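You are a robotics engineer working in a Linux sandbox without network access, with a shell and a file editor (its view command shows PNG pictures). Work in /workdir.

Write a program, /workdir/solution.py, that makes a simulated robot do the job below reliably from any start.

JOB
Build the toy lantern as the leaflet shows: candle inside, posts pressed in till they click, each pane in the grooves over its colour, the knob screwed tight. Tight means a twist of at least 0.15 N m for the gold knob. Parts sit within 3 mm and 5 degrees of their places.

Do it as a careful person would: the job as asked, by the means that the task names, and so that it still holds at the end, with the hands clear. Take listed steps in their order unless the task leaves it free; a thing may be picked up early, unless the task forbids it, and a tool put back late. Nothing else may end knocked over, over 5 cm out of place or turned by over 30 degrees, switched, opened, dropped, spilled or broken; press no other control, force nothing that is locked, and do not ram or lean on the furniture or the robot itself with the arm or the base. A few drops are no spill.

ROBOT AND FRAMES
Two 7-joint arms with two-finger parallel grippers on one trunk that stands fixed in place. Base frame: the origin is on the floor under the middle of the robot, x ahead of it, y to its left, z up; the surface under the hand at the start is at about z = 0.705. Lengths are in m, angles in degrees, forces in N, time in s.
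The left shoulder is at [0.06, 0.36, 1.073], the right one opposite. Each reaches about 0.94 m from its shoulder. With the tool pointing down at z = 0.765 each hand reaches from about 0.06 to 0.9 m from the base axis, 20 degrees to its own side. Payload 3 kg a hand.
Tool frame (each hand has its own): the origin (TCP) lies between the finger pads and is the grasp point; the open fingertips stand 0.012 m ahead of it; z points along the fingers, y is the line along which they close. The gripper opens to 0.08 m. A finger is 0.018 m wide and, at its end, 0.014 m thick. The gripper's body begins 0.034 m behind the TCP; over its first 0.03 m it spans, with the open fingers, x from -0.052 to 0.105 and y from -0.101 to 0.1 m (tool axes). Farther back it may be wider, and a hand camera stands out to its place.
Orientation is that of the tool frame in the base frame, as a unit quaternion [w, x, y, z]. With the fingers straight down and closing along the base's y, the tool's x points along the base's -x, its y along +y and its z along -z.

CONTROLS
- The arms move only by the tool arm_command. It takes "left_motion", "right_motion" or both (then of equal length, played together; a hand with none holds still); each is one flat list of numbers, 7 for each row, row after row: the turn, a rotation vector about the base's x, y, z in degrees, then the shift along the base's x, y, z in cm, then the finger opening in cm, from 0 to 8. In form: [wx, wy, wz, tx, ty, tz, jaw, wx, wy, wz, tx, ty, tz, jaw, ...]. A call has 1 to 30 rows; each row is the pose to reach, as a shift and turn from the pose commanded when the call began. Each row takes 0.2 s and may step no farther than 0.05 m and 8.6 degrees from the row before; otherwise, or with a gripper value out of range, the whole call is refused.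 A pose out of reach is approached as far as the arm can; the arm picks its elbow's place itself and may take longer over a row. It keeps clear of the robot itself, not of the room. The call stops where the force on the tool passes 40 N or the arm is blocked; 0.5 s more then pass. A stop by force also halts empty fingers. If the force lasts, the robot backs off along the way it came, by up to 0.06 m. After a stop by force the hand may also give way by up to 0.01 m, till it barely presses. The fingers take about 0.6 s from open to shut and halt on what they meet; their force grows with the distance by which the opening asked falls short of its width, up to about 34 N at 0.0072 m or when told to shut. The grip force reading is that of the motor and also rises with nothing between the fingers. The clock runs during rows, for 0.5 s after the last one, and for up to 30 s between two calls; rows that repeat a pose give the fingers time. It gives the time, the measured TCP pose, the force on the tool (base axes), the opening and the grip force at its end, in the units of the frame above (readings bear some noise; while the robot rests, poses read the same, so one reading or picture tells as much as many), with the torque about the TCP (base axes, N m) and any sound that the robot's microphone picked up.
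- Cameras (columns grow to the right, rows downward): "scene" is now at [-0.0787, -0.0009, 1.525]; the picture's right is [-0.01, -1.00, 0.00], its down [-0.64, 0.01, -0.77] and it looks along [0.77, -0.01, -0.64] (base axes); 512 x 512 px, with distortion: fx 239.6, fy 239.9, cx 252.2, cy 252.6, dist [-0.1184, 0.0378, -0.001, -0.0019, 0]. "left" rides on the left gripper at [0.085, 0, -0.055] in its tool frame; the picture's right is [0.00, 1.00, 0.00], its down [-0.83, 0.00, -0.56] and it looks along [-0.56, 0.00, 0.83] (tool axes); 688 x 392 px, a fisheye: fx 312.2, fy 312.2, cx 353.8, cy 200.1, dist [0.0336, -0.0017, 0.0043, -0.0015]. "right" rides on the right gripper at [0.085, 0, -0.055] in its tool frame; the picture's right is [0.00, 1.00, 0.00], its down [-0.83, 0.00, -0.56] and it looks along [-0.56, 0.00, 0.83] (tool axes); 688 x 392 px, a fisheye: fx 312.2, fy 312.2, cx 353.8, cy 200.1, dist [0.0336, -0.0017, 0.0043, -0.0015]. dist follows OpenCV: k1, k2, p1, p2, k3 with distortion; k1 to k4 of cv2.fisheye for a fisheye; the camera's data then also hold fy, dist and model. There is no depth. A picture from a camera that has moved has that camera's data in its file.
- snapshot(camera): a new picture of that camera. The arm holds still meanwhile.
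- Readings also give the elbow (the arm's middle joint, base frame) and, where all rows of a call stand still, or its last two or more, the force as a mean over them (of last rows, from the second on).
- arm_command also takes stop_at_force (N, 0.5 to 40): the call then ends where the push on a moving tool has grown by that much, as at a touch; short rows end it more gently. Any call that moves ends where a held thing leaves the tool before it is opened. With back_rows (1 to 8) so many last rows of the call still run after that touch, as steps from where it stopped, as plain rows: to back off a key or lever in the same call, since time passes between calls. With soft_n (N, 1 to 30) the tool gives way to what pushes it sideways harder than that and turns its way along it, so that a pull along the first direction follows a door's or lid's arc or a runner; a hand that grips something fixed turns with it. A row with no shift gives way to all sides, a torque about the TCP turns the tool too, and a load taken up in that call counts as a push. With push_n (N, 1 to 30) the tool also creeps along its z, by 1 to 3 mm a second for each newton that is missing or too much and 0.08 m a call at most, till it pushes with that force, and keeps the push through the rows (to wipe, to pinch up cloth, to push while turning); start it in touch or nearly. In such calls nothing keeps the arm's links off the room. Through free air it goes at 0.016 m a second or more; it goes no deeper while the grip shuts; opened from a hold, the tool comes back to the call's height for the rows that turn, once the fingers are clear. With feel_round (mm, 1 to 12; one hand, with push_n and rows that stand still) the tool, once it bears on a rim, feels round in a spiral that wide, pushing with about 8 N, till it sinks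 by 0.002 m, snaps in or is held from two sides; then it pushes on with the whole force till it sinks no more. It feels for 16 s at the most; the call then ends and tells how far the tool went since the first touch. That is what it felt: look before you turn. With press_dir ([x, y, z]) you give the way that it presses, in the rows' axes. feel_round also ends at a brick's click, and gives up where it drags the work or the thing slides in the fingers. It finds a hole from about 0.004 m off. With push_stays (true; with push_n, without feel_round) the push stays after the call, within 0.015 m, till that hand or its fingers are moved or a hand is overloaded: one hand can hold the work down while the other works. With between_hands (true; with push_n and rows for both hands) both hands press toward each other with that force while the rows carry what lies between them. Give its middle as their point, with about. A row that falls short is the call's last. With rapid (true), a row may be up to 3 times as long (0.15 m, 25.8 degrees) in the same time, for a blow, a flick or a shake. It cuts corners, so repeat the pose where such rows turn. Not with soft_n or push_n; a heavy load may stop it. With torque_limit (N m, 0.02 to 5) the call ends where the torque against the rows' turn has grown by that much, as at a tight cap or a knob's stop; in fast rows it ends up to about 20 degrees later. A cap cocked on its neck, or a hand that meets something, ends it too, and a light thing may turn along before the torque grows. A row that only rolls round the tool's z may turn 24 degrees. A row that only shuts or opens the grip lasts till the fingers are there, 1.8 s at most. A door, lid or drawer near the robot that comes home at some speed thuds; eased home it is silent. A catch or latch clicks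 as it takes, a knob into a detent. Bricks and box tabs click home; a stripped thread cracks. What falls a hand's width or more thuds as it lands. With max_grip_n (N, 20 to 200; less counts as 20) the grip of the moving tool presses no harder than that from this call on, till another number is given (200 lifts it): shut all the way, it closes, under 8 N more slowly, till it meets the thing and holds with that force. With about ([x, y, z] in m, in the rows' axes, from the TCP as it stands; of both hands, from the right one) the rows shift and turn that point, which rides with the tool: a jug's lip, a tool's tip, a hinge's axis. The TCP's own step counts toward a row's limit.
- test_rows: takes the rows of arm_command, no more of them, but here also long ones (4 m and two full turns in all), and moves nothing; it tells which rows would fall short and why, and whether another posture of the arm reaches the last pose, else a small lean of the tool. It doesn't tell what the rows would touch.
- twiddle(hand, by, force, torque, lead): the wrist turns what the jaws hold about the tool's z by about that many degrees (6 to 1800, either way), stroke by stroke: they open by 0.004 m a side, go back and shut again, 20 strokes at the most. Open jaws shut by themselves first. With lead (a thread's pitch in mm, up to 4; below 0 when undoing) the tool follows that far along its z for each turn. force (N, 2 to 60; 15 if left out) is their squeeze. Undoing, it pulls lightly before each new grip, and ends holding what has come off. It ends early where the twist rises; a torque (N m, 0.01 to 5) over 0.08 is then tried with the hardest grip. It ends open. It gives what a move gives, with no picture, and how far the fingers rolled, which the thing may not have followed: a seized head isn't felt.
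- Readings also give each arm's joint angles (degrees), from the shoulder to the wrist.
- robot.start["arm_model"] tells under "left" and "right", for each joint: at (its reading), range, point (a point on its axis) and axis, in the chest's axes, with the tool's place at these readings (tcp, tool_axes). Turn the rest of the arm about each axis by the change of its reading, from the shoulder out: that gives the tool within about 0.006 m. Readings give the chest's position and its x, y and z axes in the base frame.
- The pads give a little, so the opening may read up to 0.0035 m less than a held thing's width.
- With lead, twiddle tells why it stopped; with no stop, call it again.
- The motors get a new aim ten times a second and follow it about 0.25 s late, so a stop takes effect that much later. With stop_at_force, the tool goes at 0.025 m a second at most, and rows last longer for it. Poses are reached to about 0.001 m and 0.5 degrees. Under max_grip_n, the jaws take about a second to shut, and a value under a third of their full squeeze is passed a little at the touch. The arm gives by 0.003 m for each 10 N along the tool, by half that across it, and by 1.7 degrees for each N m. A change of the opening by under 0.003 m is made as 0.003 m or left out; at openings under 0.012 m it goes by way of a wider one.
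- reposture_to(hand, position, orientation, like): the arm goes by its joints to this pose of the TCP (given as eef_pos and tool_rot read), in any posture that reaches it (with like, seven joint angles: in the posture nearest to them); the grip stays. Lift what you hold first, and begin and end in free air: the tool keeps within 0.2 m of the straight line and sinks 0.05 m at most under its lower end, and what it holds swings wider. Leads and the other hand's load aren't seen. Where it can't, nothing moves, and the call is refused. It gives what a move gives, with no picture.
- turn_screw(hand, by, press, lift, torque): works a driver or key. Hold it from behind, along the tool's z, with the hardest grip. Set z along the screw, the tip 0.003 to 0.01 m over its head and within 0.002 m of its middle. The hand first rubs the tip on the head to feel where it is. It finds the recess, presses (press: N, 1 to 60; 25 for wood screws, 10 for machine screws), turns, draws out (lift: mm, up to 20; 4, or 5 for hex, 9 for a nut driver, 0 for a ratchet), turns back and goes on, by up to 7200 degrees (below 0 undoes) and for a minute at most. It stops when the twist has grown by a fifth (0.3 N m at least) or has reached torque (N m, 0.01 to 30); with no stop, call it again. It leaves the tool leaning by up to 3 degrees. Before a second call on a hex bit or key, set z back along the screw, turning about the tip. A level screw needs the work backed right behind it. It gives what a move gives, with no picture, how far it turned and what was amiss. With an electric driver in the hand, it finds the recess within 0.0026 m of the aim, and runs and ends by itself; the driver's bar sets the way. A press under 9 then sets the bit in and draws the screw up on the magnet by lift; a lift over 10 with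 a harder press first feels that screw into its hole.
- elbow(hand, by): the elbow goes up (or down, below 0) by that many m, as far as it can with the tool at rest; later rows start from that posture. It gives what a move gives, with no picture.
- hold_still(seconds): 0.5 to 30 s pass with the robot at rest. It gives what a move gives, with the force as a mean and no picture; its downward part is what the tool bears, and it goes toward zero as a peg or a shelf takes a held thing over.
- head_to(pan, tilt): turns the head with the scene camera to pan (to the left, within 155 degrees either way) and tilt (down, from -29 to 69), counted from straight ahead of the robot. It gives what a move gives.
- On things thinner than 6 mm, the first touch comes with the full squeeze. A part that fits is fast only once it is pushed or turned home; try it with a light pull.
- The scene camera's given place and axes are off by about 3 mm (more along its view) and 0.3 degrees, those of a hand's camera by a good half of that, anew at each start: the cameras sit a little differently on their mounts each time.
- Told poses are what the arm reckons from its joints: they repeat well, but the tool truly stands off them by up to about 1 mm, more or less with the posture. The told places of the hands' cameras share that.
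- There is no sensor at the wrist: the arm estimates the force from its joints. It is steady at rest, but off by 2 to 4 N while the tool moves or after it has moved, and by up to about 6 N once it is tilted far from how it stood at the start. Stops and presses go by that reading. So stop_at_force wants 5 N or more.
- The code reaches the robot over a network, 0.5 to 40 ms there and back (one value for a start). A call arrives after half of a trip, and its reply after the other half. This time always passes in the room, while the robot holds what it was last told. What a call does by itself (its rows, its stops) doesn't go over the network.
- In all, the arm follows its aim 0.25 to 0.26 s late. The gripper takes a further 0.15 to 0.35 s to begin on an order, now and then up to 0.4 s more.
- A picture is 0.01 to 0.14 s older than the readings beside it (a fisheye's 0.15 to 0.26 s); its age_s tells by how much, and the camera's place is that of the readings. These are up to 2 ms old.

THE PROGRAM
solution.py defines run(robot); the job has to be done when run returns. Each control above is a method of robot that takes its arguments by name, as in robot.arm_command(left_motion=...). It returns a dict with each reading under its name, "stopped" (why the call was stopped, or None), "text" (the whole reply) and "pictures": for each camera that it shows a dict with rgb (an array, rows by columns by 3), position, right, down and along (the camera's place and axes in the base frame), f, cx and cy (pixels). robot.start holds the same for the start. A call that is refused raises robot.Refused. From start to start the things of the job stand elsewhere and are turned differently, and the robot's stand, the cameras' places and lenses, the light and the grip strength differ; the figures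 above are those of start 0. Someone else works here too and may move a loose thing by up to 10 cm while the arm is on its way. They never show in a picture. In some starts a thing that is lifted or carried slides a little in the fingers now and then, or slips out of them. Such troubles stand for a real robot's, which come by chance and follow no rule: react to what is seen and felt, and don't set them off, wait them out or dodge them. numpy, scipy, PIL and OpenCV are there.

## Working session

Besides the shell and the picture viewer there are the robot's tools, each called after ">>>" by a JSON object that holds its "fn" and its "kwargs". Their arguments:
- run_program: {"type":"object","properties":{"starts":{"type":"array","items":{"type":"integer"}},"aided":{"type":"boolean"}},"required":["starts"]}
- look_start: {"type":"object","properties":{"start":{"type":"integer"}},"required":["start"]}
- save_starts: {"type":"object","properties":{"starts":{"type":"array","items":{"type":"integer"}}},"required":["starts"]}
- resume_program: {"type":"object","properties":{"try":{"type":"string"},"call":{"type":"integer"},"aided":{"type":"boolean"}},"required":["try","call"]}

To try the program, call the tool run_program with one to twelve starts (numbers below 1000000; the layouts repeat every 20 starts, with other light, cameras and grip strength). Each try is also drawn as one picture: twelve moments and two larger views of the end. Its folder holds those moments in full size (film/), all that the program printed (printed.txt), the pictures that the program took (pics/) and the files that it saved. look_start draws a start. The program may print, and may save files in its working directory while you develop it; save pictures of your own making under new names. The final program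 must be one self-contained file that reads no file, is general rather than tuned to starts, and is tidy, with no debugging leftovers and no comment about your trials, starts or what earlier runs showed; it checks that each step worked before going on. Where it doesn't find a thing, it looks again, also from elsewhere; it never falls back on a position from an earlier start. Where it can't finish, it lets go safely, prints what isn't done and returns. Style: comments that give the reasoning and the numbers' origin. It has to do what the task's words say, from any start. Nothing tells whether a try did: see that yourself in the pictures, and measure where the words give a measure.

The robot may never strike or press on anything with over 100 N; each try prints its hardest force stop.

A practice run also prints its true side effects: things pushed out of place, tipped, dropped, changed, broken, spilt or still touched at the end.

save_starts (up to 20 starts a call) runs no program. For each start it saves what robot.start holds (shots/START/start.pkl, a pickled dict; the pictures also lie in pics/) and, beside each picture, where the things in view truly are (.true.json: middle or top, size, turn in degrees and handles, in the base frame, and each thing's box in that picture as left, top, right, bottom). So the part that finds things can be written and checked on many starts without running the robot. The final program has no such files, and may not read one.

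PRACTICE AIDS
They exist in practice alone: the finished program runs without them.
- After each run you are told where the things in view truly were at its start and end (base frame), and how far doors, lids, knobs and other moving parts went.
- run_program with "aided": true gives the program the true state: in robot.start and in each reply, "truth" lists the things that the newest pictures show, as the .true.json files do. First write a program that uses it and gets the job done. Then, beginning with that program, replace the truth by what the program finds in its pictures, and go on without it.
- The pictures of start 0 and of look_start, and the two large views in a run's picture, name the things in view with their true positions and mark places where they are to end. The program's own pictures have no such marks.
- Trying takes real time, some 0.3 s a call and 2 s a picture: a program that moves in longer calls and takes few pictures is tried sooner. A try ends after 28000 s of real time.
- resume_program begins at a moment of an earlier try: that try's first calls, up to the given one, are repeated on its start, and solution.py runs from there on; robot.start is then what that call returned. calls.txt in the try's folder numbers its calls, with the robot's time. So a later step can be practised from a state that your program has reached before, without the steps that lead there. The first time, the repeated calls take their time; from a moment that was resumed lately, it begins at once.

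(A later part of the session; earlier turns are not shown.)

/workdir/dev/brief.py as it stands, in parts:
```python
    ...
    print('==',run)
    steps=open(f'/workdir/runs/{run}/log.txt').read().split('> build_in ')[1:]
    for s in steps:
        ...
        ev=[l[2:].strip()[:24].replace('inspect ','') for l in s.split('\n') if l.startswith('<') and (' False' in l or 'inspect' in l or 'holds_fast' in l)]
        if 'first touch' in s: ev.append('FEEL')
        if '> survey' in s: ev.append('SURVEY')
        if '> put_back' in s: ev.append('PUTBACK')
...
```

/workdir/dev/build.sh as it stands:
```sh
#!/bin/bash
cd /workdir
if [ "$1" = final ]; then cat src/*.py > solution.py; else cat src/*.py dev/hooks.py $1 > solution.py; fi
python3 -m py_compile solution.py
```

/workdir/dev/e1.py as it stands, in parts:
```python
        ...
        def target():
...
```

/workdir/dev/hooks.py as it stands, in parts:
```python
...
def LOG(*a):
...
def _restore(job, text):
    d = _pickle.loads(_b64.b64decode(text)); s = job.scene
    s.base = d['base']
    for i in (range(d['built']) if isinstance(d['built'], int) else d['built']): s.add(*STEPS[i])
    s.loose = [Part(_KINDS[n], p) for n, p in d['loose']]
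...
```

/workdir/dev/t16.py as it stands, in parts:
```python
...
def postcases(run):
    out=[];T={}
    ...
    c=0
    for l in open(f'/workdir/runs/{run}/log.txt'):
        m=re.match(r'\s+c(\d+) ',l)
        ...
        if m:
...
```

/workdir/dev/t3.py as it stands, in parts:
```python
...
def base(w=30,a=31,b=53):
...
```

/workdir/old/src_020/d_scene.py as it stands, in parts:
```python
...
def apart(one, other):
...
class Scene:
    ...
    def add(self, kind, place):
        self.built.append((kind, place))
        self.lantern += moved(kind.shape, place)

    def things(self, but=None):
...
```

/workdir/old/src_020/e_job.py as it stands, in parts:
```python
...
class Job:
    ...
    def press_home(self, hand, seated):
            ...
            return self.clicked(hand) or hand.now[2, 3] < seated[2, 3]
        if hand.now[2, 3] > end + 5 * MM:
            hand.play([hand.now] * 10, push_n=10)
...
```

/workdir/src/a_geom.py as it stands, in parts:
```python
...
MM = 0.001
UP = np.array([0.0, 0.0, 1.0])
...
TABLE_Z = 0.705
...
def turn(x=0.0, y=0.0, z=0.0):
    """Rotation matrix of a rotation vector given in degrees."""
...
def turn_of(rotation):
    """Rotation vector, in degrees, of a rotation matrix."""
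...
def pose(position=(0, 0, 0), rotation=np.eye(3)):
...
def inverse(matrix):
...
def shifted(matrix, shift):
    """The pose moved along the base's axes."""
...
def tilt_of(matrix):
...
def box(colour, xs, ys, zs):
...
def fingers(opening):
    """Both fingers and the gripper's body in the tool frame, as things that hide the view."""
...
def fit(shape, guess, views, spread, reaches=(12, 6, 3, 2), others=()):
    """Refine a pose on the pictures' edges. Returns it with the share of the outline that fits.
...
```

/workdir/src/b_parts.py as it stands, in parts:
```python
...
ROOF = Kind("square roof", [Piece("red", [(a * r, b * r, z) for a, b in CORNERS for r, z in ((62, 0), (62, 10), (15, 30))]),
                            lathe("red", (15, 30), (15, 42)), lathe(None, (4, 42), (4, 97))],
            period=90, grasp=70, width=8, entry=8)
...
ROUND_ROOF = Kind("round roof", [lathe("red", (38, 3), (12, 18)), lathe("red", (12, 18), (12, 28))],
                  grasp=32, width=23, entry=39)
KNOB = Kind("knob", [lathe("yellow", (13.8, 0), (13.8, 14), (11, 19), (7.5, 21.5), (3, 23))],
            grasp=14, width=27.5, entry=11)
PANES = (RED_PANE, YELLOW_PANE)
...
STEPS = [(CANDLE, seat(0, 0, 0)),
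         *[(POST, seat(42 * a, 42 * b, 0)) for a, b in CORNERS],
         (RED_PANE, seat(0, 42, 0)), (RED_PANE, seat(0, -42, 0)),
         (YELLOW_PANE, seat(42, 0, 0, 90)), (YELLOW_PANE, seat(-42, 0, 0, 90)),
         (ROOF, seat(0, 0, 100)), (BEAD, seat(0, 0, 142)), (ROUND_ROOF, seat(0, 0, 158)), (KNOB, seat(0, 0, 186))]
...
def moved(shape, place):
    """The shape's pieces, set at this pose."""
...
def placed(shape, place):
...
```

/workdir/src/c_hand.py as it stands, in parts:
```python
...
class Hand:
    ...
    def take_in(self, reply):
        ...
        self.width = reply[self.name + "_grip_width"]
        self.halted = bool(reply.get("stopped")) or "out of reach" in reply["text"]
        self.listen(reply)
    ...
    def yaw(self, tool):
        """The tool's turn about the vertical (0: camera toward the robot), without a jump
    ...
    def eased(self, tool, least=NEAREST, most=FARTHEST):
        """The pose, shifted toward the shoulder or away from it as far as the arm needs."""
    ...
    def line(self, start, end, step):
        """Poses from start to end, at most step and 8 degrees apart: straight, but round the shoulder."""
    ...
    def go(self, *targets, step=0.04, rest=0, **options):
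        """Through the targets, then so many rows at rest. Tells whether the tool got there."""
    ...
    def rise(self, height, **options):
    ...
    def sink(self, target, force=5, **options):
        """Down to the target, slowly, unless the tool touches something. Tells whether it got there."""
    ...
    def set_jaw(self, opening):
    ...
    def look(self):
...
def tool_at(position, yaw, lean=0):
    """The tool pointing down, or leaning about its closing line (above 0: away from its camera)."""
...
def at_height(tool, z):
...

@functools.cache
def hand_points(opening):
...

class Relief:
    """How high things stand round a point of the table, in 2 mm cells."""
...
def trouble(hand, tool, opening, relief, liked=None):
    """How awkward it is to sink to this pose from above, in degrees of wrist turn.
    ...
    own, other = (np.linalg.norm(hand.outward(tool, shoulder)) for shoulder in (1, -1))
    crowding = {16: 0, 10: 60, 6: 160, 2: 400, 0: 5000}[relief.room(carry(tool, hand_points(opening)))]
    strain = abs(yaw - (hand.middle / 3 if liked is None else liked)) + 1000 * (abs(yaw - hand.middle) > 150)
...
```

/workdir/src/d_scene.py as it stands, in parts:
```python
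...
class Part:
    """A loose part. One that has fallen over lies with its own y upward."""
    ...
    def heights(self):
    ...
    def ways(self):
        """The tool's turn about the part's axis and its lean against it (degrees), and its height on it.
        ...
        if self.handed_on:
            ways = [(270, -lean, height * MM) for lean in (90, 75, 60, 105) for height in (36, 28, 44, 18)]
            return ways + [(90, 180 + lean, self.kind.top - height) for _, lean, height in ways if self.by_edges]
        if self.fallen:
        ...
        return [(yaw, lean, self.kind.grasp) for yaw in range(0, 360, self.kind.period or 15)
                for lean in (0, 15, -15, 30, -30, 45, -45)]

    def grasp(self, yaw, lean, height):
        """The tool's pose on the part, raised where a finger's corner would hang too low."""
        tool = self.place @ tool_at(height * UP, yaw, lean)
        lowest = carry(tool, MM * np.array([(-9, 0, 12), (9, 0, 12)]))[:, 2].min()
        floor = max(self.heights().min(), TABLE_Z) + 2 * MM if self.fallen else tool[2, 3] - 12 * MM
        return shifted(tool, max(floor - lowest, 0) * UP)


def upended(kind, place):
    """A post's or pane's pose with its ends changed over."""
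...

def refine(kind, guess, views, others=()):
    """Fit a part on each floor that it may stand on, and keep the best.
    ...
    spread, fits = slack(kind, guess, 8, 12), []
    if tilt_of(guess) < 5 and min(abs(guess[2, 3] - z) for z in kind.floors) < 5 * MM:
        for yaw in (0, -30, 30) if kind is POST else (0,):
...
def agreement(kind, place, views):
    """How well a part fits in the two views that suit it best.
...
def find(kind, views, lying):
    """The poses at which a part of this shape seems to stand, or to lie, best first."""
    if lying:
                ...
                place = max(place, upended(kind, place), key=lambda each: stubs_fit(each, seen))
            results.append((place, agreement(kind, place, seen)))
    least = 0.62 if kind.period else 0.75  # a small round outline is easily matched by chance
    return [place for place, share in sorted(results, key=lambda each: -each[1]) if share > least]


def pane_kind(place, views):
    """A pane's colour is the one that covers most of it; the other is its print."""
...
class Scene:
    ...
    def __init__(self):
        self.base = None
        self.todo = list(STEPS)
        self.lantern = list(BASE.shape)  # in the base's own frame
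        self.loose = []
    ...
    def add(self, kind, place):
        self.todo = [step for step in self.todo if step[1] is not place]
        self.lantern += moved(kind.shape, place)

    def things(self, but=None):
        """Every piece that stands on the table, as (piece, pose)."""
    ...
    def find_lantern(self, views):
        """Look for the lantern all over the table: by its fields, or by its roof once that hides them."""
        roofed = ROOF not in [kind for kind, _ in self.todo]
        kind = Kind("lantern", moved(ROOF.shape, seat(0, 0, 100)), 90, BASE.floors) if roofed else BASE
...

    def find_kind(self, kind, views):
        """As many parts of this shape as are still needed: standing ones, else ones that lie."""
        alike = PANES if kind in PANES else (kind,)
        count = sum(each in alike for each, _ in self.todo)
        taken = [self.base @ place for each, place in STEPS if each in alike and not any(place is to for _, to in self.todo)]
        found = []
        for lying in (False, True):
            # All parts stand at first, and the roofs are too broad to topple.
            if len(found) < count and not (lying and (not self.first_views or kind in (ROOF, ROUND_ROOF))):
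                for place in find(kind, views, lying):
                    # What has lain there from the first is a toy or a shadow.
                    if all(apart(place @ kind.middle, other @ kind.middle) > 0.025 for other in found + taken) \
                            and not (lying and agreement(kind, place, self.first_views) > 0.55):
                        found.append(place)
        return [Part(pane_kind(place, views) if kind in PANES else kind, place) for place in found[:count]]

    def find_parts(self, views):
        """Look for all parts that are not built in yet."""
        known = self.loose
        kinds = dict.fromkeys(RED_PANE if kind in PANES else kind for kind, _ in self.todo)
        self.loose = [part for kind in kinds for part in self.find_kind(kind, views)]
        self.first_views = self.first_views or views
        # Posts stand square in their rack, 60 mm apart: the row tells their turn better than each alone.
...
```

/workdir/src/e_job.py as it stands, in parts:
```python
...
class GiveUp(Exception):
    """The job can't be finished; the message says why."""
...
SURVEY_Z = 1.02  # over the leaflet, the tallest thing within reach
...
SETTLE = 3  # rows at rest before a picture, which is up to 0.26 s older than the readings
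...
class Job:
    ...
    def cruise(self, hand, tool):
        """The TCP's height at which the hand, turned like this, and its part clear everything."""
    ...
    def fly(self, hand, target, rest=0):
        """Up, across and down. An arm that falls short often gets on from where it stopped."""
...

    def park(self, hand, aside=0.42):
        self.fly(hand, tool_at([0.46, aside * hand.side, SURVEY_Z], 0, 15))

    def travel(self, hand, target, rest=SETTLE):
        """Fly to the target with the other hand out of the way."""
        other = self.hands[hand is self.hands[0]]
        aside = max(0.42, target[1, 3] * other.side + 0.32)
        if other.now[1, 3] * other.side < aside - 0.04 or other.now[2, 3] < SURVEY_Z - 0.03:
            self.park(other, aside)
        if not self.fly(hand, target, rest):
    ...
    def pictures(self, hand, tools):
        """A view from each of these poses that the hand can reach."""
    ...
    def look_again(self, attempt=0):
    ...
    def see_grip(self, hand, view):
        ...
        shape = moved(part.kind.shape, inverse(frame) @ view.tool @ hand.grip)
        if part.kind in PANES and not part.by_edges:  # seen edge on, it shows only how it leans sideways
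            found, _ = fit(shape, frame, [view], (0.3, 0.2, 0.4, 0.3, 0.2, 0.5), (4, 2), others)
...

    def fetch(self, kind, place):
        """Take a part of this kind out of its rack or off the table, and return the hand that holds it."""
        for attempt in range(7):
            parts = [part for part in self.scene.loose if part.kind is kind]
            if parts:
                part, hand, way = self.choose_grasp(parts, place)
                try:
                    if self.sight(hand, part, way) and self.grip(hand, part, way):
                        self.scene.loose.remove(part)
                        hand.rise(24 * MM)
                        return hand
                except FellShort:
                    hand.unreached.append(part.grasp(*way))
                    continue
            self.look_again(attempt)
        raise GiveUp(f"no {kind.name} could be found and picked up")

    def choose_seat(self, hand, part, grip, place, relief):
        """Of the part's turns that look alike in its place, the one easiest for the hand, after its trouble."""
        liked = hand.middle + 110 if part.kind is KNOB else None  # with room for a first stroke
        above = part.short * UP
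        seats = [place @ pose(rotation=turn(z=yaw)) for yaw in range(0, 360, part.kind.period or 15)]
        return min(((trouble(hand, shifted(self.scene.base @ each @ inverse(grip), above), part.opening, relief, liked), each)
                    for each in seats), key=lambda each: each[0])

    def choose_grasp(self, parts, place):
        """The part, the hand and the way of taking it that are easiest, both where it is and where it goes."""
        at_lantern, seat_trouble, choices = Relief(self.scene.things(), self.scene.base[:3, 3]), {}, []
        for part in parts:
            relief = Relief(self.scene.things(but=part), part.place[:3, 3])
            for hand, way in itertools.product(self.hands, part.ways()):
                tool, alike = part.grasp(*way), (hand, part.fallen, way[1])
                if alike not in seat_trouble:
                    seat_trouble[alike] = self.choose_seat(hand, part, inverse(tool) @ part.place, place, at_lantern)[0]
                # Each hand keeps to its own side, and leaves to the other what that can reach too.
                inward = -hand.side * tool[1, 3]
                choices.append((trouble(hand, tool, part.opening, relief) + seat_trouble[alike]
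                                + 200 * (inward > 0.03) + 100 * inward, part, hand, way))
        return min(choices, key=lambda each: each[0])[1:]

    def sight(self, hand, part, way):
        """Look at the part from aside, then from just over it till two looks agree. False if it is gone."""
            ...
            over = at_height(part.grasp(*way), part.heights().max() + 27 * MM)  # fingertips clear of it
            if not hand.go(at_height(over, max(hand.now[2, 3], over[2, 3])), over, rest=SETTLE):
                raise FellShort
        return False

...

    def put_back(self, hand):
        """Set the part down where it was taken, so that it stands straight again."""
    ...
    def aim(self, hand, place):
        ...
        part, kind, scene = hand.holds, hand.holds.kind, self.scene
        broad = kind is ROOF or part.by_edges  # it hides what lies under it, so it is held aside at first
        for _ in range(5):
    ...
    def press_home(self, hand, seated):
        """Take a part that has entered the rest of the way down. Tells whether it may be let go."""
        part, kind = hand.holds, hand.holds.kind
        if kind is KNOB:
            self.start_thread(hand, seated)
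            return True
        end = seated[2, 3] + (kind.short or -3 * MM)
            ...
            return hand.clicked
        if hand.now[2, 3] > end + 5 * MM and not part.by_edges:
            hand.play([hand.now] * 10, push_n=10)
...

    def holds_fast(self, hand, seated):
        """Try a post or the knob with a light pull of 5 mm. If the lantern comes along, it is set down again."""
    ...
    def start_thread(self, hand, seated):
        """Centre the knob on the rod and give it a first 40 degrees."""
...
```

```bash
cd /workdir && python3 - <<'EOF'
p='src/d_scene.py'; s=open(p).read()
s=s.replace('''            ways = [(270, -lean, height * MM) for lean in (90, 75, 60, 105) for height in (36, 28, 44, 18)]
''','''            ways = [(270, -lean, height * MM) for lean in (90, 105, 75) for height in (36, 26, 44, 16)
                    if lean > 80 or height < 30]  # else the gripper would be in the other hand's way
''')
s=s.replace('''                for lean in (0, 15, -15, 30, -30, 45, -45)]
''','''                for lean in (0, 15, -15, 30, -30, 45, -45) if abs(lean) < 45 or not self.kind.period]
''')
s=s.replace('''        """The tool's pose on the part, raised where a finger's corner would hang too low."""
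        tool = self.place @ tool_at(height * UP, yaw, lean)
''','''        """The tool's pose on the part, raised where a finger's corner would hang too low.

        The steepest lean is for a part that touches a wall: the fingertips then stop 4 mm short."""
        aside = turn(z=yaw)[:, 0] * np.sign(lean) * 4 * MM * (abs(lean) == 45 and not self.fallen)
        tool = self.place @ tool_at(height * UP + aside, yaw, lean)
''')
s=s.replace('''    """The poses at which a part of this shape seems to stand, or to lie, best first."""''','''    """Where a part of this shape seems to stand, or to lie, as (pose, how well it fits)."""''')
s=s.replace('''    least = 0.62 if kind.period else 0.75  # a small round outline is easily matched by chance
    return [place for place, share in sorted(results, key=lambda each: -each[1]) if share > least]
''','''    return results
''')
old=s[s.index('    def find_kind'):s.index('    def find_parts')]
new='''    def find_kind(self, kind, views):
        """As many parts of this shape as are still needed. Lying ones are sought where too few stand."""
        alike = PANES if kind in PANES else (kind,)
        count = sum(each in alike for each, _ in self.todo)
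        built = [self.base @ place for each, place in self.built if each in alike]

        def best(results, least):
            places = []
            for place, share in sorted(results, key=lambda each: -each[1]):
                if share > least and all(apart(place @ kind.middle, other @ kind.middle) > 0.025 for other in places + built):
                    places.append(place)
            return places[:count]

        results = find(kind, views, lying=False)
        # All parts stand at first, so what lay there then is a toy or a shadow. Roofs are too broad to topple.
        if len(best(results, 0.75)) < count and self.first_views and kind not in (ROOF, ROUND_ROOF):
            results += [(place, share - 0.05) for place, share in find(kind, views, lying=True)
                        if share > 0.7 and agreement(kind, place, self.first_views) < 0.55]
        least = 0.62 if kind.period else 0.72  # a small round outline is easily matched by chance
        return [Part(pane_kind(place, views) if kind in PANES else kind, place) for place in best(results, least)]

'''
s=s.replace(old,new)
s=s.replace('''        self.todo = list(STEPS)
''','''        self.todo, self.built = list(STEPS), []
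''')
s=s.replace('''        self.lantern += moved(kind.shape, place)
''','''        self.built.append((kind, place))
        self.lantern += moved(kind.shape, place)
''')
s=s.replace("roofed = ROOF not in [kind for kind, _ in self.todo]","roofed = ROOF in [kind for kind, _ in self.built]")
open(p,'w').write(s)

p='src/c_hand.py'; s=open(p).read()
old=s[s.index('@functools.cache'):s.index('class Relief')]
new='''def hand_boxes(opening):
    """Gripper, its motor, camera, wrist and fingers as x, y and z ranges in mm (tool frame)."""
    boxes = [((-32, 32), (-102, 102), (-70, -34)), ((-54, -20), (-19, 19), (-85, -44)),
             ((30, 113), (-16, 16), (-85, -48)), ((-50, 50), (-50, 50), (-130, -110)),
             ((-88, 88), (-88, 88), (-190, -180))]
    for side in (-1, 1):
        y = opening / MM / 2
        boxes += [((-10, 10), (side * y, side * (y + 14)), (-10, 12)),
                  ((-12, 12), (side * y, side * (y + 27)), (-34, -10))]
    return boxes


@functools.cache
def hand_points(opening):
    """Points 7 mm apart throughout those boxes."""
    return MM * np.concatenate([np.stack(np.meshgrid(*[np.linspace(a, b, int(abs(b - a) / 7) + 2) for a, b in each]),
                                         axis=-1).reshape(-1, 3) for each in hand_boxes(opening)])


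'''
s=s.replace(old,new)
s=s.replace("{16: 0, 10: 60, 6: 160, 2: 400, 0: 5000}","{16: 0, 10: 60, 6: 160, 2: 400, 0: np.inf}")
open(p,'w').write(s)

p='src/e_job.py'; s=open(p).read()
s=s.replace('''        other = self.hands[hand is self.hands[0]]
        aside = max(0.42, target[1, 3] * other.side + 0.32)
        if other.now[1, 3] * other.side < aside - 0.04 or other.now[2, 3] < SURVEY_Z - 0.03:
''','''        other = self.hands[hand is self.hands[0]]
        aside = max(0.42, target[1, 3] * other.side + 0.32)
        if not other.holds and (other.now[1, 3] * other.side < aside - 0.04 or other.now[2, 3] < SURVEY_Z - 0.03):
''')
old=s[s.index('    def fetch'):s.index('    def sight')]
new='''    def fetch(self, kind, place):
        """Take a part of this kind out of its rack or off the table, and return the hand that holds it."""
        for attempt in range(7):
            part, hand, way = self.choose_grasp([part for part in self.scene.loose if part.kind is kind], place)
            try:
                if part and self.sight(hand, part, way) and self.grip(hand, part, way):
                    self.scene.loose.remove(part)
                    hand.rise(24 * MM)
                    holder = self.hand_on(hand, place) if part.handed_on else hand
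                    if holder:
                        return holder
                    self.put_back(hand)
            except FellShort:
                hand.unreached.append(part.grasp(*way))
                continue
            self.look_again(attempt)
        raise GiveUp(f"no {kind.name} could be found and picked up")

    def choose_seat(self, hand, part, grip, place, relief):
        """Of the part's turns that look alike in its place, the one easiest for the hand, after its trouble."""
        liked = hand.middle + 110 if part.kind is KNOB else None  # with room for a first stroke
        seats = [place @ pose(rotation=turn(z=yaw)) for yaw in range(0, 360, part.kind.period or 15)]
        tools = [shifted(self.scene.base @ each @ inverse(grip), part.kind.short * UP) for each in seats]
        return min(((trouble(hand, tool, part.opening, relief, liked), each) for tool, each in zip(tools, seats)),
                   key=lambda each: each[0])

    def choose_grasp(self, parts, place):
        """The part, the empty hand and the way of taking it that are easiest, both where it is and where it goes.

        All three are None if there is no room for the fingers round any of the parts."""
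        at_lantern, seat_trouble = Relief(self.scene.things(), self.scene.base[:3, 3]), {}
        busy = [(box(None, *each), hand.now) for hand in self.hands if hand.holds for each in hand_boxes(hand.width)]
        choices = [(np.inf, None, None, None)]
        for part in parts:
            relief = Relief(self.scene.things(but=part) + busy, part.place[:3, 3])
            for hand, way in itertools.product([hand for hand in self.hands if not hand.holds], part.ways()):
                tool, alike = part.grasp(*way), (hand, part.fallen, way[1])
                if alike not in seat_trouble:
                    grip = inverse(tool) @ part.place
                    seat_trouble[alike] = 0 if part.handed_on else self.choose_seat(hand, part, grip, place, at_lantern)[0]
                # Each hand keeps to its own side, and leaves to the other what that can reach too.
                inward = -hand.side * tool[1, 3]
                choices.append((trouble(hand, tool, part.opening, relief) + seat_trouble[alike]
                                + 200 * (inward > 0.03) + 100 * inward, part, hand, way))
        return min(choices, key=lambda each: each[0])[1:]

'''
s=s.replace(old,new)
s=s.replace('''            if not hand.go(at_height(over, max(hand.now[2, 3], over[2, 3])), over, rest=SETTLE):
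                raise FellShort
''','''            if not (hand.go(at_height(over, max(hand.now[2, 3], over[2, 3]))) and hand.sink(over, 12, rest=SETTLE)):
                raise FellShort
''')
s=s.replace('''    def put_back(self, hand):''','''    def hand_on(self, giver, place):
        """Hold a part that lay upright before the robot, and take it from above with the other hand.

        Returns that hand, or None if it didn't get the part."""
        kind, lay = giver.holds.kind, giver.holds.place
        if giver.grip[0, 2] > 0:  # a pane's end that is nearer the camera becomes its foot
            giver.grip, giver.holds.place = upended(kind, giver.grip), upended(kind, lay)
        level = pose([0.55, 0, 0], giver.grip[:3, :3].T)  # both arms reach there with room at their joints
        level = pose(level[:3, 3], turn(z=-110 * giver.side - giver.yaw(level)) @ level[:3, :3])
        with contextlib.suppress(FellShort):
            self.travel(giver, at_height(level, self.cruise(giver, level)))
            part, taker, way = self.choose_grasp([Part(kind, giver.now @ giver.grip)], place)
            if not part:
                return None
            taker.jaw = part.opening
            over = at_height(part.grasp(*way), part.heights().max() + 32 * MM)
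            aside = pose(over[:3, 3] + 30 * MM * UP, turn(z=-30 * taker.side * (kind in PANES)) @ over[:3, :3])
            self.park(taker, height=aside[2, 3])
            views = self.pictures(taker, [aside, over])
            # The giver's pads hold it square, but it may have swung or slid between them.
            part.place, share = fit(kind.shape, part.place, views, (1, 3, 3, 3, 0.3, 0.3),
                                    others=placed(fingers(giver.width), giver.now))
            if len(views) == 2 and share > 0.4 and self.grip(taker, part, way):
                opening, giver.holds = giver.holds.opening, None
                giver.set_jaw(opening)
                giver.go(giver.now @ pose(-0.08 * UP), step=0.02)
                part.place = pose([*(lay @ kind.middle)[:2, 3], TABLE_Z - kind.points[:, 2].min()], part.place[:3, :3])
                return taker
            taker.rise(0.06)
        return None

    def put_back(self, hand):''')
s=s.replace('''    def park(self, hand, aside=0.42):
        self.fly(hand, tool_at([0.46, aside * hand.side, SURVEY_Z], 0, 15))''','''    def park(self, hand, aside=0.42, height=SURVEY_Z):
        self.fly(hand, tool_at([0.46, aside * hand.side, height], 0, 15))''')
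s=s.replace("broad = kind is ROOF or part.by_edges  # it hides","broad = kind is ROOF  # it hides")
s=s.replace('''        part, kind = hand.holds, hand.holds.kind
        if kind is KNOB:
            self.start_thread(hand, seated)
            return True''','''        kind = hand.holds.kind
        if kind is KNOB:
            self.start_thread(hand, seated)
            return True''')
s=s.replace("if hand.now[2, 3] > end + 5 * MM and not part.by_edges:","if hand.now[2, 3] > end + 5 * MM:")
s=s.replace("if part.kind in PANES and not part.by_edges:  # seen","if part.kind in PANES:  # seen")
open(p,'w').write(s)
EOF
python3 dev/t17.py 025_
```

```text
== 025_start200 True 30.5 s
   candle [527.  99. 724.] tilt 91 err [-0.  1.  1.] true tilt 91  agree 0.98 first 0.00
   post [583. 392. 726.] tilt 97 err [-0.  0.  1.] true tilt 97 stubs 44.3 vs 14.4 agree 0.99 first 0.00
   red pane [ 779. -155.  722.] tilt 91 err [-0.  1.  1.] true tilt 90  agree 0.86 first 0.00
== 025_start202 True 28.4 s
   candle [ 541. -209.  723.] tilt 91 err [0. 1. 1.] true tilt 91  agree 0.83 first 0.00
   post [560. 291. 719.] tilt 90 err [ 0.  1. -0.] true tilt 90 stubs 38.8 vs 19.0 agree 0.85 first 0.00
   red pane [ 487. -151.  722.] tilt 91 err [ 1. -0.  1.] true tilt 90  agree 0.92 first 0.00
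   yellow pane [ 584. -189.  718.] tilt 90 err [0. 1. 0.] true tilt 90  agree 0.92 first 0.00
== 025_start204 True 25.0 s
   post [568.  -1. 714.] tilt 90 err [ 1.  1. -0.] true tilt 90 stubs 41.2 vs 21.5 agree 0.91 first 0.00
   red pane [ 788. -122.  718.] tilt 83 err [-1.  0.  2.] true tilt 82  agree 0.98 first 0.00
== 025_start205 True 24.4 s
   post [571. 333. 725.] tilt 76 err [-1. -1.  0.] true tilt 77 stubs 21.4 vs 10.6 agree 0.95 first 0.00
   yellow pane [ 495. -202.  727.] tilt 95 err [-0. -0.  1.] true tilt 87  agree 0.89 first 0.00
   MISSED square lantern roof [0.421, -0.34, 0.737] 127
== 025_start208 True 25.4 s
   yellow pane [ 448. -289.  730.] tilt 88 err [-1.  0. -0.] true tilt 90  agree 0.99 first 0.00
   red pane [ 730. -672.  771.] tilt 31 FALSE  agree 0.62 first 0.66
   MISSED red picture pane [0.604, -0.184, 0.734] 117
   MISSED lantern post [0.618, -0.15, 0.714] 90
== 025_start210 True 22.4 s
   candle [541. 273. 727.] tilt 93 err [-1.  0. -1.] true tilt 91  agree 0.94 first 0.00
   post [573. 360. 724.] tilt 97 err [-1.  0. -1.] true tilt 97 stubs 23.7 vs 13.3 agree 1.00 first 0.00
```

```bash
cd /workdir && python3 - <<'EOF'
p='src/d_scene.py'; s=open(p).read()
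s=s.replace('''def refine(kind, guess, views, others=()):''','''def on_floor(kind, place):
    """Whether a part at this pose stands on the table, a tray or its rack; a pane leans by 4 degrees there."""
    return tilt_of(place) < 8 and min(abs(place[2, 3] - z) for z in kind.floors) < 5 * MM


def refine(kind, guess, views, others=()):''')
s=s.replace("    if tilt_of(guess) < 5 and min(abs(guess[2, 3] - z) for z in kind.floors) < 5 * MM:","    if on_floor(kind, guess):")
s=s.replace('''            results.append((place, agreement(kind, place, seen)))
''','''            # A fit that was free to lift and tilt the shape has to be the better for it.
            results.append((place, agreement(kind, place, seen) - 0.08 * (not on_floor(kind, place))))
''')
s=s.replace('''            results += [(place, share - 0.05) for place, share in find(kind, views, lying=True)
                        if share > 0.7 and agreement(kind, place, self.first_views) < 0.55]''','''            results += [(place, share) for place, share in find(kind, views, lying=True)
                        if share > 0.6 and agreement(kind, place, self.first_views) < 0.55]''')
open(p,'w').write(s)
p='dev/hooks.py'; s=open(p).read()
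s=s.replace("""    d = _pickle.loads(_b64.b64decode(text)); s = job.scene
""","""    d = _pickle.loads(_b64.b64decode(text)); s = job.scene
    s.first_views = [job.hands[0].look()]
""")
open(p,'w').write(s)
EOF
cat > dev/e10.py <<'EOF'

# whole job with forced drops (each step with chance CHANCE[kind], once)
import random
CHANCE = {'candle': .6, 'post': .4, 'red pane': .45, 'yellow pane': .45, 'square roof': .15, 'bead': .3, 'round roof': .4, 'knob': .4}
_aim2 = Job.aim
_seen, _rng = set(), []
def _aim_drop(job, hand, place):
    if not _rng: _rng.append(random.Random(int(abs(job.scene.base[0, 3]) * 1e7)))
    rng = _rng[0]
    if id(place) not in _seen:
        _seen.add(id(place))
        if rng.random() < CHANCE[hand.holds.kind.name]:
            other = job.hands[hand is job.hands[0]]; job.park(other)
            target = job.scene.base @ place @ inverse(hand.grip)
            z = job.cruise(hand, hand.now)
            way = [at_height(hand.now, z), hand.eased(at_height(pose(target[:3, 3], hand.now[:3, :3]), z))]
            poses = hand.line(hand.now, way[0], 0.04); up = len(poses); poses += hand.line(way[0], way[1], 0.04)
            k = rng.randrange(2, up + 3) if rng.random() < 0.7 else rng.randrange(2, len(poses))
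            poses = poses[:k + 4][:30]
            rows = []
            for i, each in enumerate(poses):
                rows += [*turn_of(each[:3, :3] @ hand.now[:3, :3].T), *(100 * (each[:3, 3] - hand.now[:3, 3])), 100 * min(hand.width + 0.008, 0.08) if i >= k - 1 else 0]
            LOG('DROP', hand.holds.kind.name, 'at row', k, 'of', up)
            hand.take_in(hand.robot.arm_command(**{hand.name + '_motion': [round(float(v), 4) for v in rows]}))
            hand.set_jaw(0)
    return _aim2(job, hand, place)
Job.aim = _aim_drop
EOF
dev/build.sh dev/e10.py
```

```text
(no output)
```

>>> {"fn": "run_program", "kwargs": {"starts": [220,222,225,228], "aided": true}}

```text
start 220: the program ran to its end; ended at 517 s after 211 calls; force stops 0; side effects: none; picture: runs/027_start220/film.png
truly, at the start (base frame, m): lantern base middle [0.659, 0.052, 0.72], turned 100.0 degrees; toy candle middle [0.543, 0.009, 0.729], turned -113.0 degrees; red picture pane middle [0.682, -0.16, 0.759], turned -90.0 degrees; yellow picture pane middle [0.622, -0.16, 0.759], turned -90.0 degrees; yellow picture pane middle [0.502, -0.16, 0.759], turned -90.0 degrees; red picture pane middle [0.562, -0.16, 0.759], turned -90.0 degrees; square lantern roof middle [0.534, -0.302, 0.758], turned -90.0 degrees; green lantern bead middle [0.579, 0.422, 0.718], turned 60.0 degrees; round lantern roof middle [0.655, -0.268, 0.724], turned 95.0 degrees; lantern post middle [0.65, 0.389, 0.774], turned -94.0 degrees; lantern post middle [0.646, 0.329, 0.774], turned -94.0 degrees; lantern post middle [0.642, 0.27, 0.774], turned -94.0 degrees; lantern post middle [0.638, 0.21, 0.774], turned -94.0 degrees; gold knob middle [0.508, 0.363, 0.721], turned 74.0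 degrees; tray of lantern posts middle [0.584, 0.304, 0.715], turned -94.0 degrees; tray of lantern panes middle [0.59, -0.24, 0.716], turned -90.0 degrees
truly, at the end (base frame, m): lantern base middle [0.659, 0.052, 0.72], turned 100.0 degrees; toy candle middle [0.527, 0.088, 0.723], turned -92.0 degrees; red picture pane middle [0.682, -0.16, 0.759], turned -90.0 degrees; yellow picture pane middle [0.622, -0.16, 0.759], turned -90.0 degrees; yellow picture pane middle [0.502, -0.16, 0.759], turned -90.0 degrees; red picture pane middle [0.562, -0.16, 0.759], turned -90.0 degrees; square lantern roof middle [0.534, -0.302, 0.758], turned -90.0 degrees; green lantern bead middle [0.579, 0.422, 0.718], turned 60.0 degrees; round lantern roof middle [0.655, -0.268, 0.724], turned 95.0 degrees; lantern post middle [0.65, 0.389, 0.774], turned -94.0 degrees; lantern post middle [0.646, 0.329, 0.774], turned -94.0 degrees; lantern post middle [0.642, 0.27, 0.774], turned -94.0 degrees; lantern post middle [0.638, 0.21, 0.774], turned -94.0 degrees; gold knob middle [0.508, 0.363, 0.721], turned 74.0 degrees; tray of lantern posts middle [0.584, 0.304, 0.715], turned -94.0 degrees; tray of lantern panes middle [0.59, -0.24, 0.716], turned -90.0 degrees
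truly, parts that move: left birch drawer slides from 0 (shut) to 304 (open) mm: 0 at the start, 0 to 0 on the way, 0 at the end
Not finished: no candle could be found and picked up. Not built in: candle, post, post, post, post, red pane, red pane, yellow pane, yellow pane, square roof, bead, round roof, knob.

start 222: the program ran to its end; ended at 1059 s after 543 calls; force stops 0; side effects: none; picture: runs/027_start222/film.png
truly, at the start (base frame, m): lantern base middle [0.573, -0.07, 0.72], turned 92.0 degrees; toy candle middle [0.449, -0.179, 0.729], turned 127.0 degrees; red picture pane middle [0.634, -0.308, 0.759], turned -91.0 degrees; yellow picture pane middle [0.574, -0.307, 0.759], turned -91.0 degrees; yellow picture pane middle [0.454, -0.304, 0.759], turned -91.0 degrees; red picture pane middle [0.514, -0.305, 0.759], turned -91.0 degrees; square lantern roof middle [0.484, -0.447, 0.758], turned -91.0 degrees; green lantern bead middle [0.379, 0.085, 0.713], turned -78.0 degrees; round lantern roof middle [0.623, -0.475, 0.724], turned 40.0 degrees; lantern post middle [0.61, 0.261, 0.774], turned -86.0 degrees; lantern post middle [0.613, 0.202, 0.774], turned -86.0 degrees; lantern post middle [0.617, 0.142, 0.774], turned -86.0 degrees; lantern post middle [0.621, 0.082, 0.774], turned -86.0 degrees; gold knob middle [0.539, 0.251, 0.721], turned -130.0 degrees; tray of lantern panes middle [0.541, -0.386, 0.716], turned -91.0 degrees; blue cylinder block middle [0.758, -0.393, 0.724], turned -73.0 degrees
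truly, at the end (base frame, m): lantern base middle [0.572, -0.069, 0.72], turned 92.0 degrees; toy candle middle [0.573, -0.069, 0.753], turned -156.0 degrees; red picture pane middle [0.53, -0.07, 0.778], turned -88.0 degrees; yellow picture pane middle [0.582, -0.065, 0.831], turned -88.0 degrees; yellow picture pane middle [0.57, -0.027, 0.778], turned -178.0 degrees; red picture pane middle [0.614, -0.068, 0.778], turned -88.0 degrees; square lantern roof middle [0.484, -0.447, 0.758], turned -91.0 degrees; green lantern bead middle [0.379, 0.085, 0.713], turned -78.0 degrees; round lantern roof middle [0.623, -0.475, 0.724], turned 40.0 degrees; lantern post middle [0.616, -0.11, 0.777], turned 2.0 degrees; lantern post middle [0.613, -0.026, 0.777], turned 2.0 degrees; lantern post middle [0.532, -0.113, 0.777], turned 3.0 degrees; lantern post middle [0.529, -0.029, 0.777], turned -88.0 degrees; gold knob middle [0.539, 0.251, 0.721], turned -130.0 degrees; tray of lantern panes middle [0.541, -0.386, 0.716], turned -91.0 degrees; tray of lantern posts middle [0.555, 0.168, 0.715], turned -86.0 degrees
truly, parts that move: left birch drawer slides from 0 (shut) to 304 (open) mm: 0 at the start, 0 to 0 on the way, 0 at the end; top grey drawer slides from 0 (shut) to 296 (open) mm: 0 at the start, 0 to 0 on the way, 0 at the end; middle birch drawer slides from 0 (shut) to 304 (open) mm: 0 at the start, 0 to 0 on the way, 0 at the end
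Not finished: no yellow pane could be found and picked up. Not built in: yellow pane, square roof, bead, round roof, knob.

start 225: the program ran to its end; ended at 987 s after 543 calls; force stops 0; side effects: none; picture: runs/027_start225/film.png
truly, at the start (base frame, m): lantern base middle [0.568, -0.129, 0.72], turned -128.0 degrees; toy candle middle [0.39, 0.248, 0.729], turned -144.0 degrees; red picture pane middle [0.632, -0.31, 0.759], turned -90.0 degrees; yellow picture pane middle [0.572, -0.31, 0.759], turned -90.0 degrees; yellow picture pane middle [0.452, -0.31, 0.759], turned -90.0 degrees; red picture pane middle [0.512, -0.31, 0.759], turned -90.0 degrees; square lantern roof middle [0.484, -0.452, 0.758], turned -90.0 degrees; green lantern bead middle [0.434, -0.062, 0.713], turned 51.0 degrees; round lantern roof middle [0.605, -0.415, 0.724], turned 98.0 degrees; lantern post middle [0.614, 0.261, 0.774], turned -91.0 degrees; lantern post middle [0.613, 0.201, 0.774], turned -91.0 degrees; lantern post middle [0.612, 0.141, 0.774], turned -91.0 degrees; lantern post middle [0.61, 0.081, 0.774], turned -91.0 degrees; gold knob middle [0.386, 0.133, 0.716], turned -147.0 degrees; tray of lantern panes middle [0.54, -0.39, 0.716], turned -90.0 degrees; blue stacking ring middle [0.735, -0.27, 0.714], turned -90.0 degrees
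truly, at the end (base frame, m): lantern base middle [0.566, -0.129, 0.72], turned -128.0 degrees; red picture pane middle [0.532, -0.103, 0.778], turned -128.0 degrees; yellow picture pane middle [0.54, -0.163, 0.778], turned 142.0 degrees; yellow picture pane middle [0.592, -0.097, 0.778], turned 142.0 degrees; square lantern roof middle [0.566, -0.13, 0.878], turned -38.0 degrees; green lantern bead middle [0.566, -0.131, 0.879], turned 88.0 degrees; round lantern roof middle [0.566, -0.131, 0.901], turned 90.0 degrees; lantern post middle [0.573, -0.188, 0.777], turned -37.0 degrees; lantern post middle [0.625, -0.122, 0.777], turned -38.0 degrees; lantern post middle [0.559, -0.07, 0.777], turned -38.0 degrees; lantern post middle [0.507, -0.136, 0.777], turned -128.0 degrees; gold knob middle [0.221, 0.018, 0.06], turned 21.0 degrees; tray of lantern panes middle [0.54, -0.39, 0.716], turned -90.0 degrees; tray of lantern posts middle [0.552, 0.172, 0.715], turned -91.0 degrees; blue cylinder block middle [0.758, -0.393, 0.724], turned -73.0 degrees; green hexagon block middle [0.758, -0.499, 0.724], turned -39.0 degrees
truly, parts that move: left birch drawer slides from 0 (shut) to 304 (open) mm: 0 at the start, 0 to 0 on the way, 0 at the end; top grey drawer slides from 0 (shut) to 296 (open) mm: 0 at the start, 0 to 0 on the way, 0 at the end; middle birch drawer slides from 0 (shut) to 304 (open) mm: 0 at the start, 0 to 0 on the way, 0 at the end
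Not finished: no knob could be found and picked up. Not built in: knob.

start 228: the program ran to its end; ended at 778 s after 401 calls; force stops 0; side effects: none; picture: runs/027_start228/film.png
truly, at the start (base frame, m): lantern base middle [0.603, -0.046, 0.72], turned 29.0 degrees; toy candle middle [0.513, 0.317, 0.734], turned 29.0 degrees; red picture pane middle [0.632, -0.26, 0.759], turned -90.0 degrees; yellow picture pane middle [0.572, -0.26, 0.759], turned -90.0 degrees; yellow picture pane middle [0.452, -0.26, 0.759], turned -90.0 degrees; red picture pane middle [0.512, -0.26, 0.759], turned -90.0 degrees; square lantern roof middle [0.484, -0.402, 0.758], turned -90.0 degrees; green lantern bead middle [0.451, -0.047, 0.713], turned -166.0 degrees; round lantern roof middle [0.62, -0.395, 0.724], turned -90.0 degrees; lantern post middle [0.605, 0.33, 0.774], turned -90.0 degrees; lantern post middle [0.605, 0.27, 0.774], turned -90.0 degrees; lantern post middle [0.605, 0.21, 0.774], turned -90.0 degrees; lantern post middle [0.605, 0.15, 0.774], turned -90.0 degrees; gold knob middle [0.55, 0.42, 0.716], turned 53.0 degrees; lantern leaflet middle [0.819, 0.142, 0.838], turned -90.0 degrees; tray of lantern posts middle [0.545, 0.24, 0.715], turned -90.0 degrees
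truly, at the end (base frame, m): lantern base middle [0.604, -0.046, 0.72], turned 30.0 degrees; toy candle middle [0.604, -0.045, 0.753], turned 29.0 degrees; red picture pane middle [0.624, -0.137, 0.737], turned -140.0 degrees; yellow picture pane middle [0.567, -0.067, 0.778], turned 119.0 degrees; yellow picture pane middle [0.64, -0.025, 0.778], turned 120.0 degrees; red picture pane middle [0.583, -0.01, 0.778], turned -150.0 degrees; square lantern roof middle [0.483, -0.402, 0.758], turned -90.0 degrees; green lantern bead middle [0.451, -0.047, 0.713], turned -166.0 degrees; round lantern roof middle [0.619, -0.395, 0.724], turned -90.0 degrees; lantern post middle [0.588, -0.103, 0.777], turned -60.0 degrees; lantern post middle [0.546, -0.03, 0.777], turned -60.0 degrees; lantern post middle [0.661, -0.061, 0.777], turned -60.0 degrees; lantern post middle [0.619, 0.012, 0.777], turned -150.0 degrees; gold knob middle [0.55, 0.42, 0.716], turned 53.0 degrees; tray of lantern panes middle [0.539, -0.34, 0.716], turned -90.0 degrees; tray of lantern posts middle [0.545, 0.24, 0.715], turned -90.0 degrees
truly, parts that move: top grey drawer slides from 0 (shut) to 296 (open) mm: 0 at the start, 0 to 0 on the way, 0 at the end; left birch drawer slides from 0 (shut) to 304 (open) mm: 0 at the start, 0 to 0 on the way, 0 at the end; middle birch drawer slides from 0 (shut) to 304 (open) mm: 0 at the start, 0 to 0 on the way, 0 at the end; shape sorter lid turns from 0 (shut) to 115 (open) degrees: -0 at the start, -0 to -0 on the way, -0 at the end
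Not finished: no red pane could be found and picked up. Not built in: red pane, square roof, bead, round roof, knob.
```

```bash
cd /workdir
cat > dev/story.py <<'EOF'
# story.py RUN..: the steps in which something was dropped
import sys,re
for run in sys.argv[1:]:
    print('==',run)
    for s in open(f'/workdir/runs/{run}/log.txt').read().split('> build_in ')[1:]:
        if 'DROP' not in s and '> survey' not in s: continue
        name=s.split('\n')[0].strip(); out=[]
        for l in s.split('\n'):
            if l.startswith('DROP'): out.append('DROP'+l.split('row')[1])
            elif l.startswith('< find_parts'):
                f=[m for m in re.findall(r'([a-z ]+\[[^]]*\](?:FALLEN)?)',l[12:]) if m.strip().startswith(name) and ('FALLEN' in m or name not in ('post','red pane','yellow pane'))]
                out.append('found'+(''.join(m[m.index('['):] for m in f) or ' -'))
            elif l.startswith('<') and (' False' in l or 'inspect' in l or 'holds_fast' in l): out.append(l[2:].strip())
            elif re.match(r'> (hand_on|put_back|take_again|sight|shove)',l): out.append(' '.join(l[2:].split()[:2]))
            elif 'out of reach' in l: out.append('REACH')
            elif 'passed its limit' in l: out.append('FORCE')
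            elif 'first touch' in l: out.append('FEEL')
        print(' ',name+':',' | '.join(out)[:900])
EOF
python3 dev/story.py 027_start220 027_start222 027_start225 027_start228
```

```text
== 027_start220
  candle: sight right | sight False | found[516.5 103.1 705.4 0.0 0.0 0.0] | sight left | DROP 5 of 4 | inspect | see_home False | found[550.6 86.3 723.7 -0.0 -1.3 -92.3]FALLEN | found[550.7 86.2 724.0 -0.0 -1.3 -92.6]FALLEN | found[550.5 85.9 724.2 -0.0 -0.2 -91.9]FALLEN | found[550.6 86.3 724.2 -0.0 -1.3 -92.4]FALLEN | found[549.7 86.4 723.0 0.0 3.3 -91.7]FALLEN | found[550.5 86.3 724.2 -0.0 -0.3 -91.6]FALLEN | found[550.8 86.1 724.5 -0.0 -2.1 -92.5]FALLEN | found[550.6 86.4 724.2 -0.0 -0.7 -92.5]FALLEN
== 027_start222
  post: sight left | DROP 7 of 4 | inspect | see_home False | found[523.1 68.9 720.4 -10.3 -0.3 -28.0]FALLEN | sight left | FEEL | inspect -0.3
  yellow pane: sight right | DROP 3 of 4 | found - | sight right | sight False | found - | sight right | sight False | found - | sight right | sight False | found - | sight right | inspect | see_home False | found - | found - | find_lantern False [572.4 -68.2 729.3 0.0 0.0 92.3] | found - | find_lantern False [572.4 -68.2 729.3 0.0 0.0 92.3] | found - | found - | find_lantern False [572.3 -68.1 729.4 0.0 0.0 92.3] | found - | find_lantern False [572.3 -68.1 729.4 0.0 0.0 92.3] | found - | find_lantern False [572.3 -68.1 729.4 0.0 0.0 92.3] | found -
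== 027_start225
  red pane: sight right | DROP 6 of 4 | inspect | see_home False | found - | found - | found - | sight right | inspect -0.0
  square roof: sight right | DROP 2 of 4 | found[483.8 -453.1 710.0 0.0 0.0 -0.4] | sight right | inspect -0.1
  knob: sight left | DROP 2 of 6 | found - | found - | found - | found - | found - | found - | found - | found -
== 027_start228
  post: sight left | DROP 5 of 4 | found[564.6 205.3 718.2 -1.2 -0.1 -88.8]FALLEN | sight left | inspect 0.0
  post: sight left | hand_on left | DROP 2 of 2 | inspect | see_home False | found[523.7 150.5 717.9 -9.5 -0.7 -6.1]FALLEN | sight left | hand_on left | inspect -0.2
  red pane: sight right | DROP 5 of 4 | found - | sight right | inspect -0.4
  red pane: found - | found[805.3 43.1 708.1 2.7 23.9 -88.5]FALLEN | sight left | sight False | found - | sight left | REACH | sight right | REACH | sight left | REACH | sight right | REACH
```

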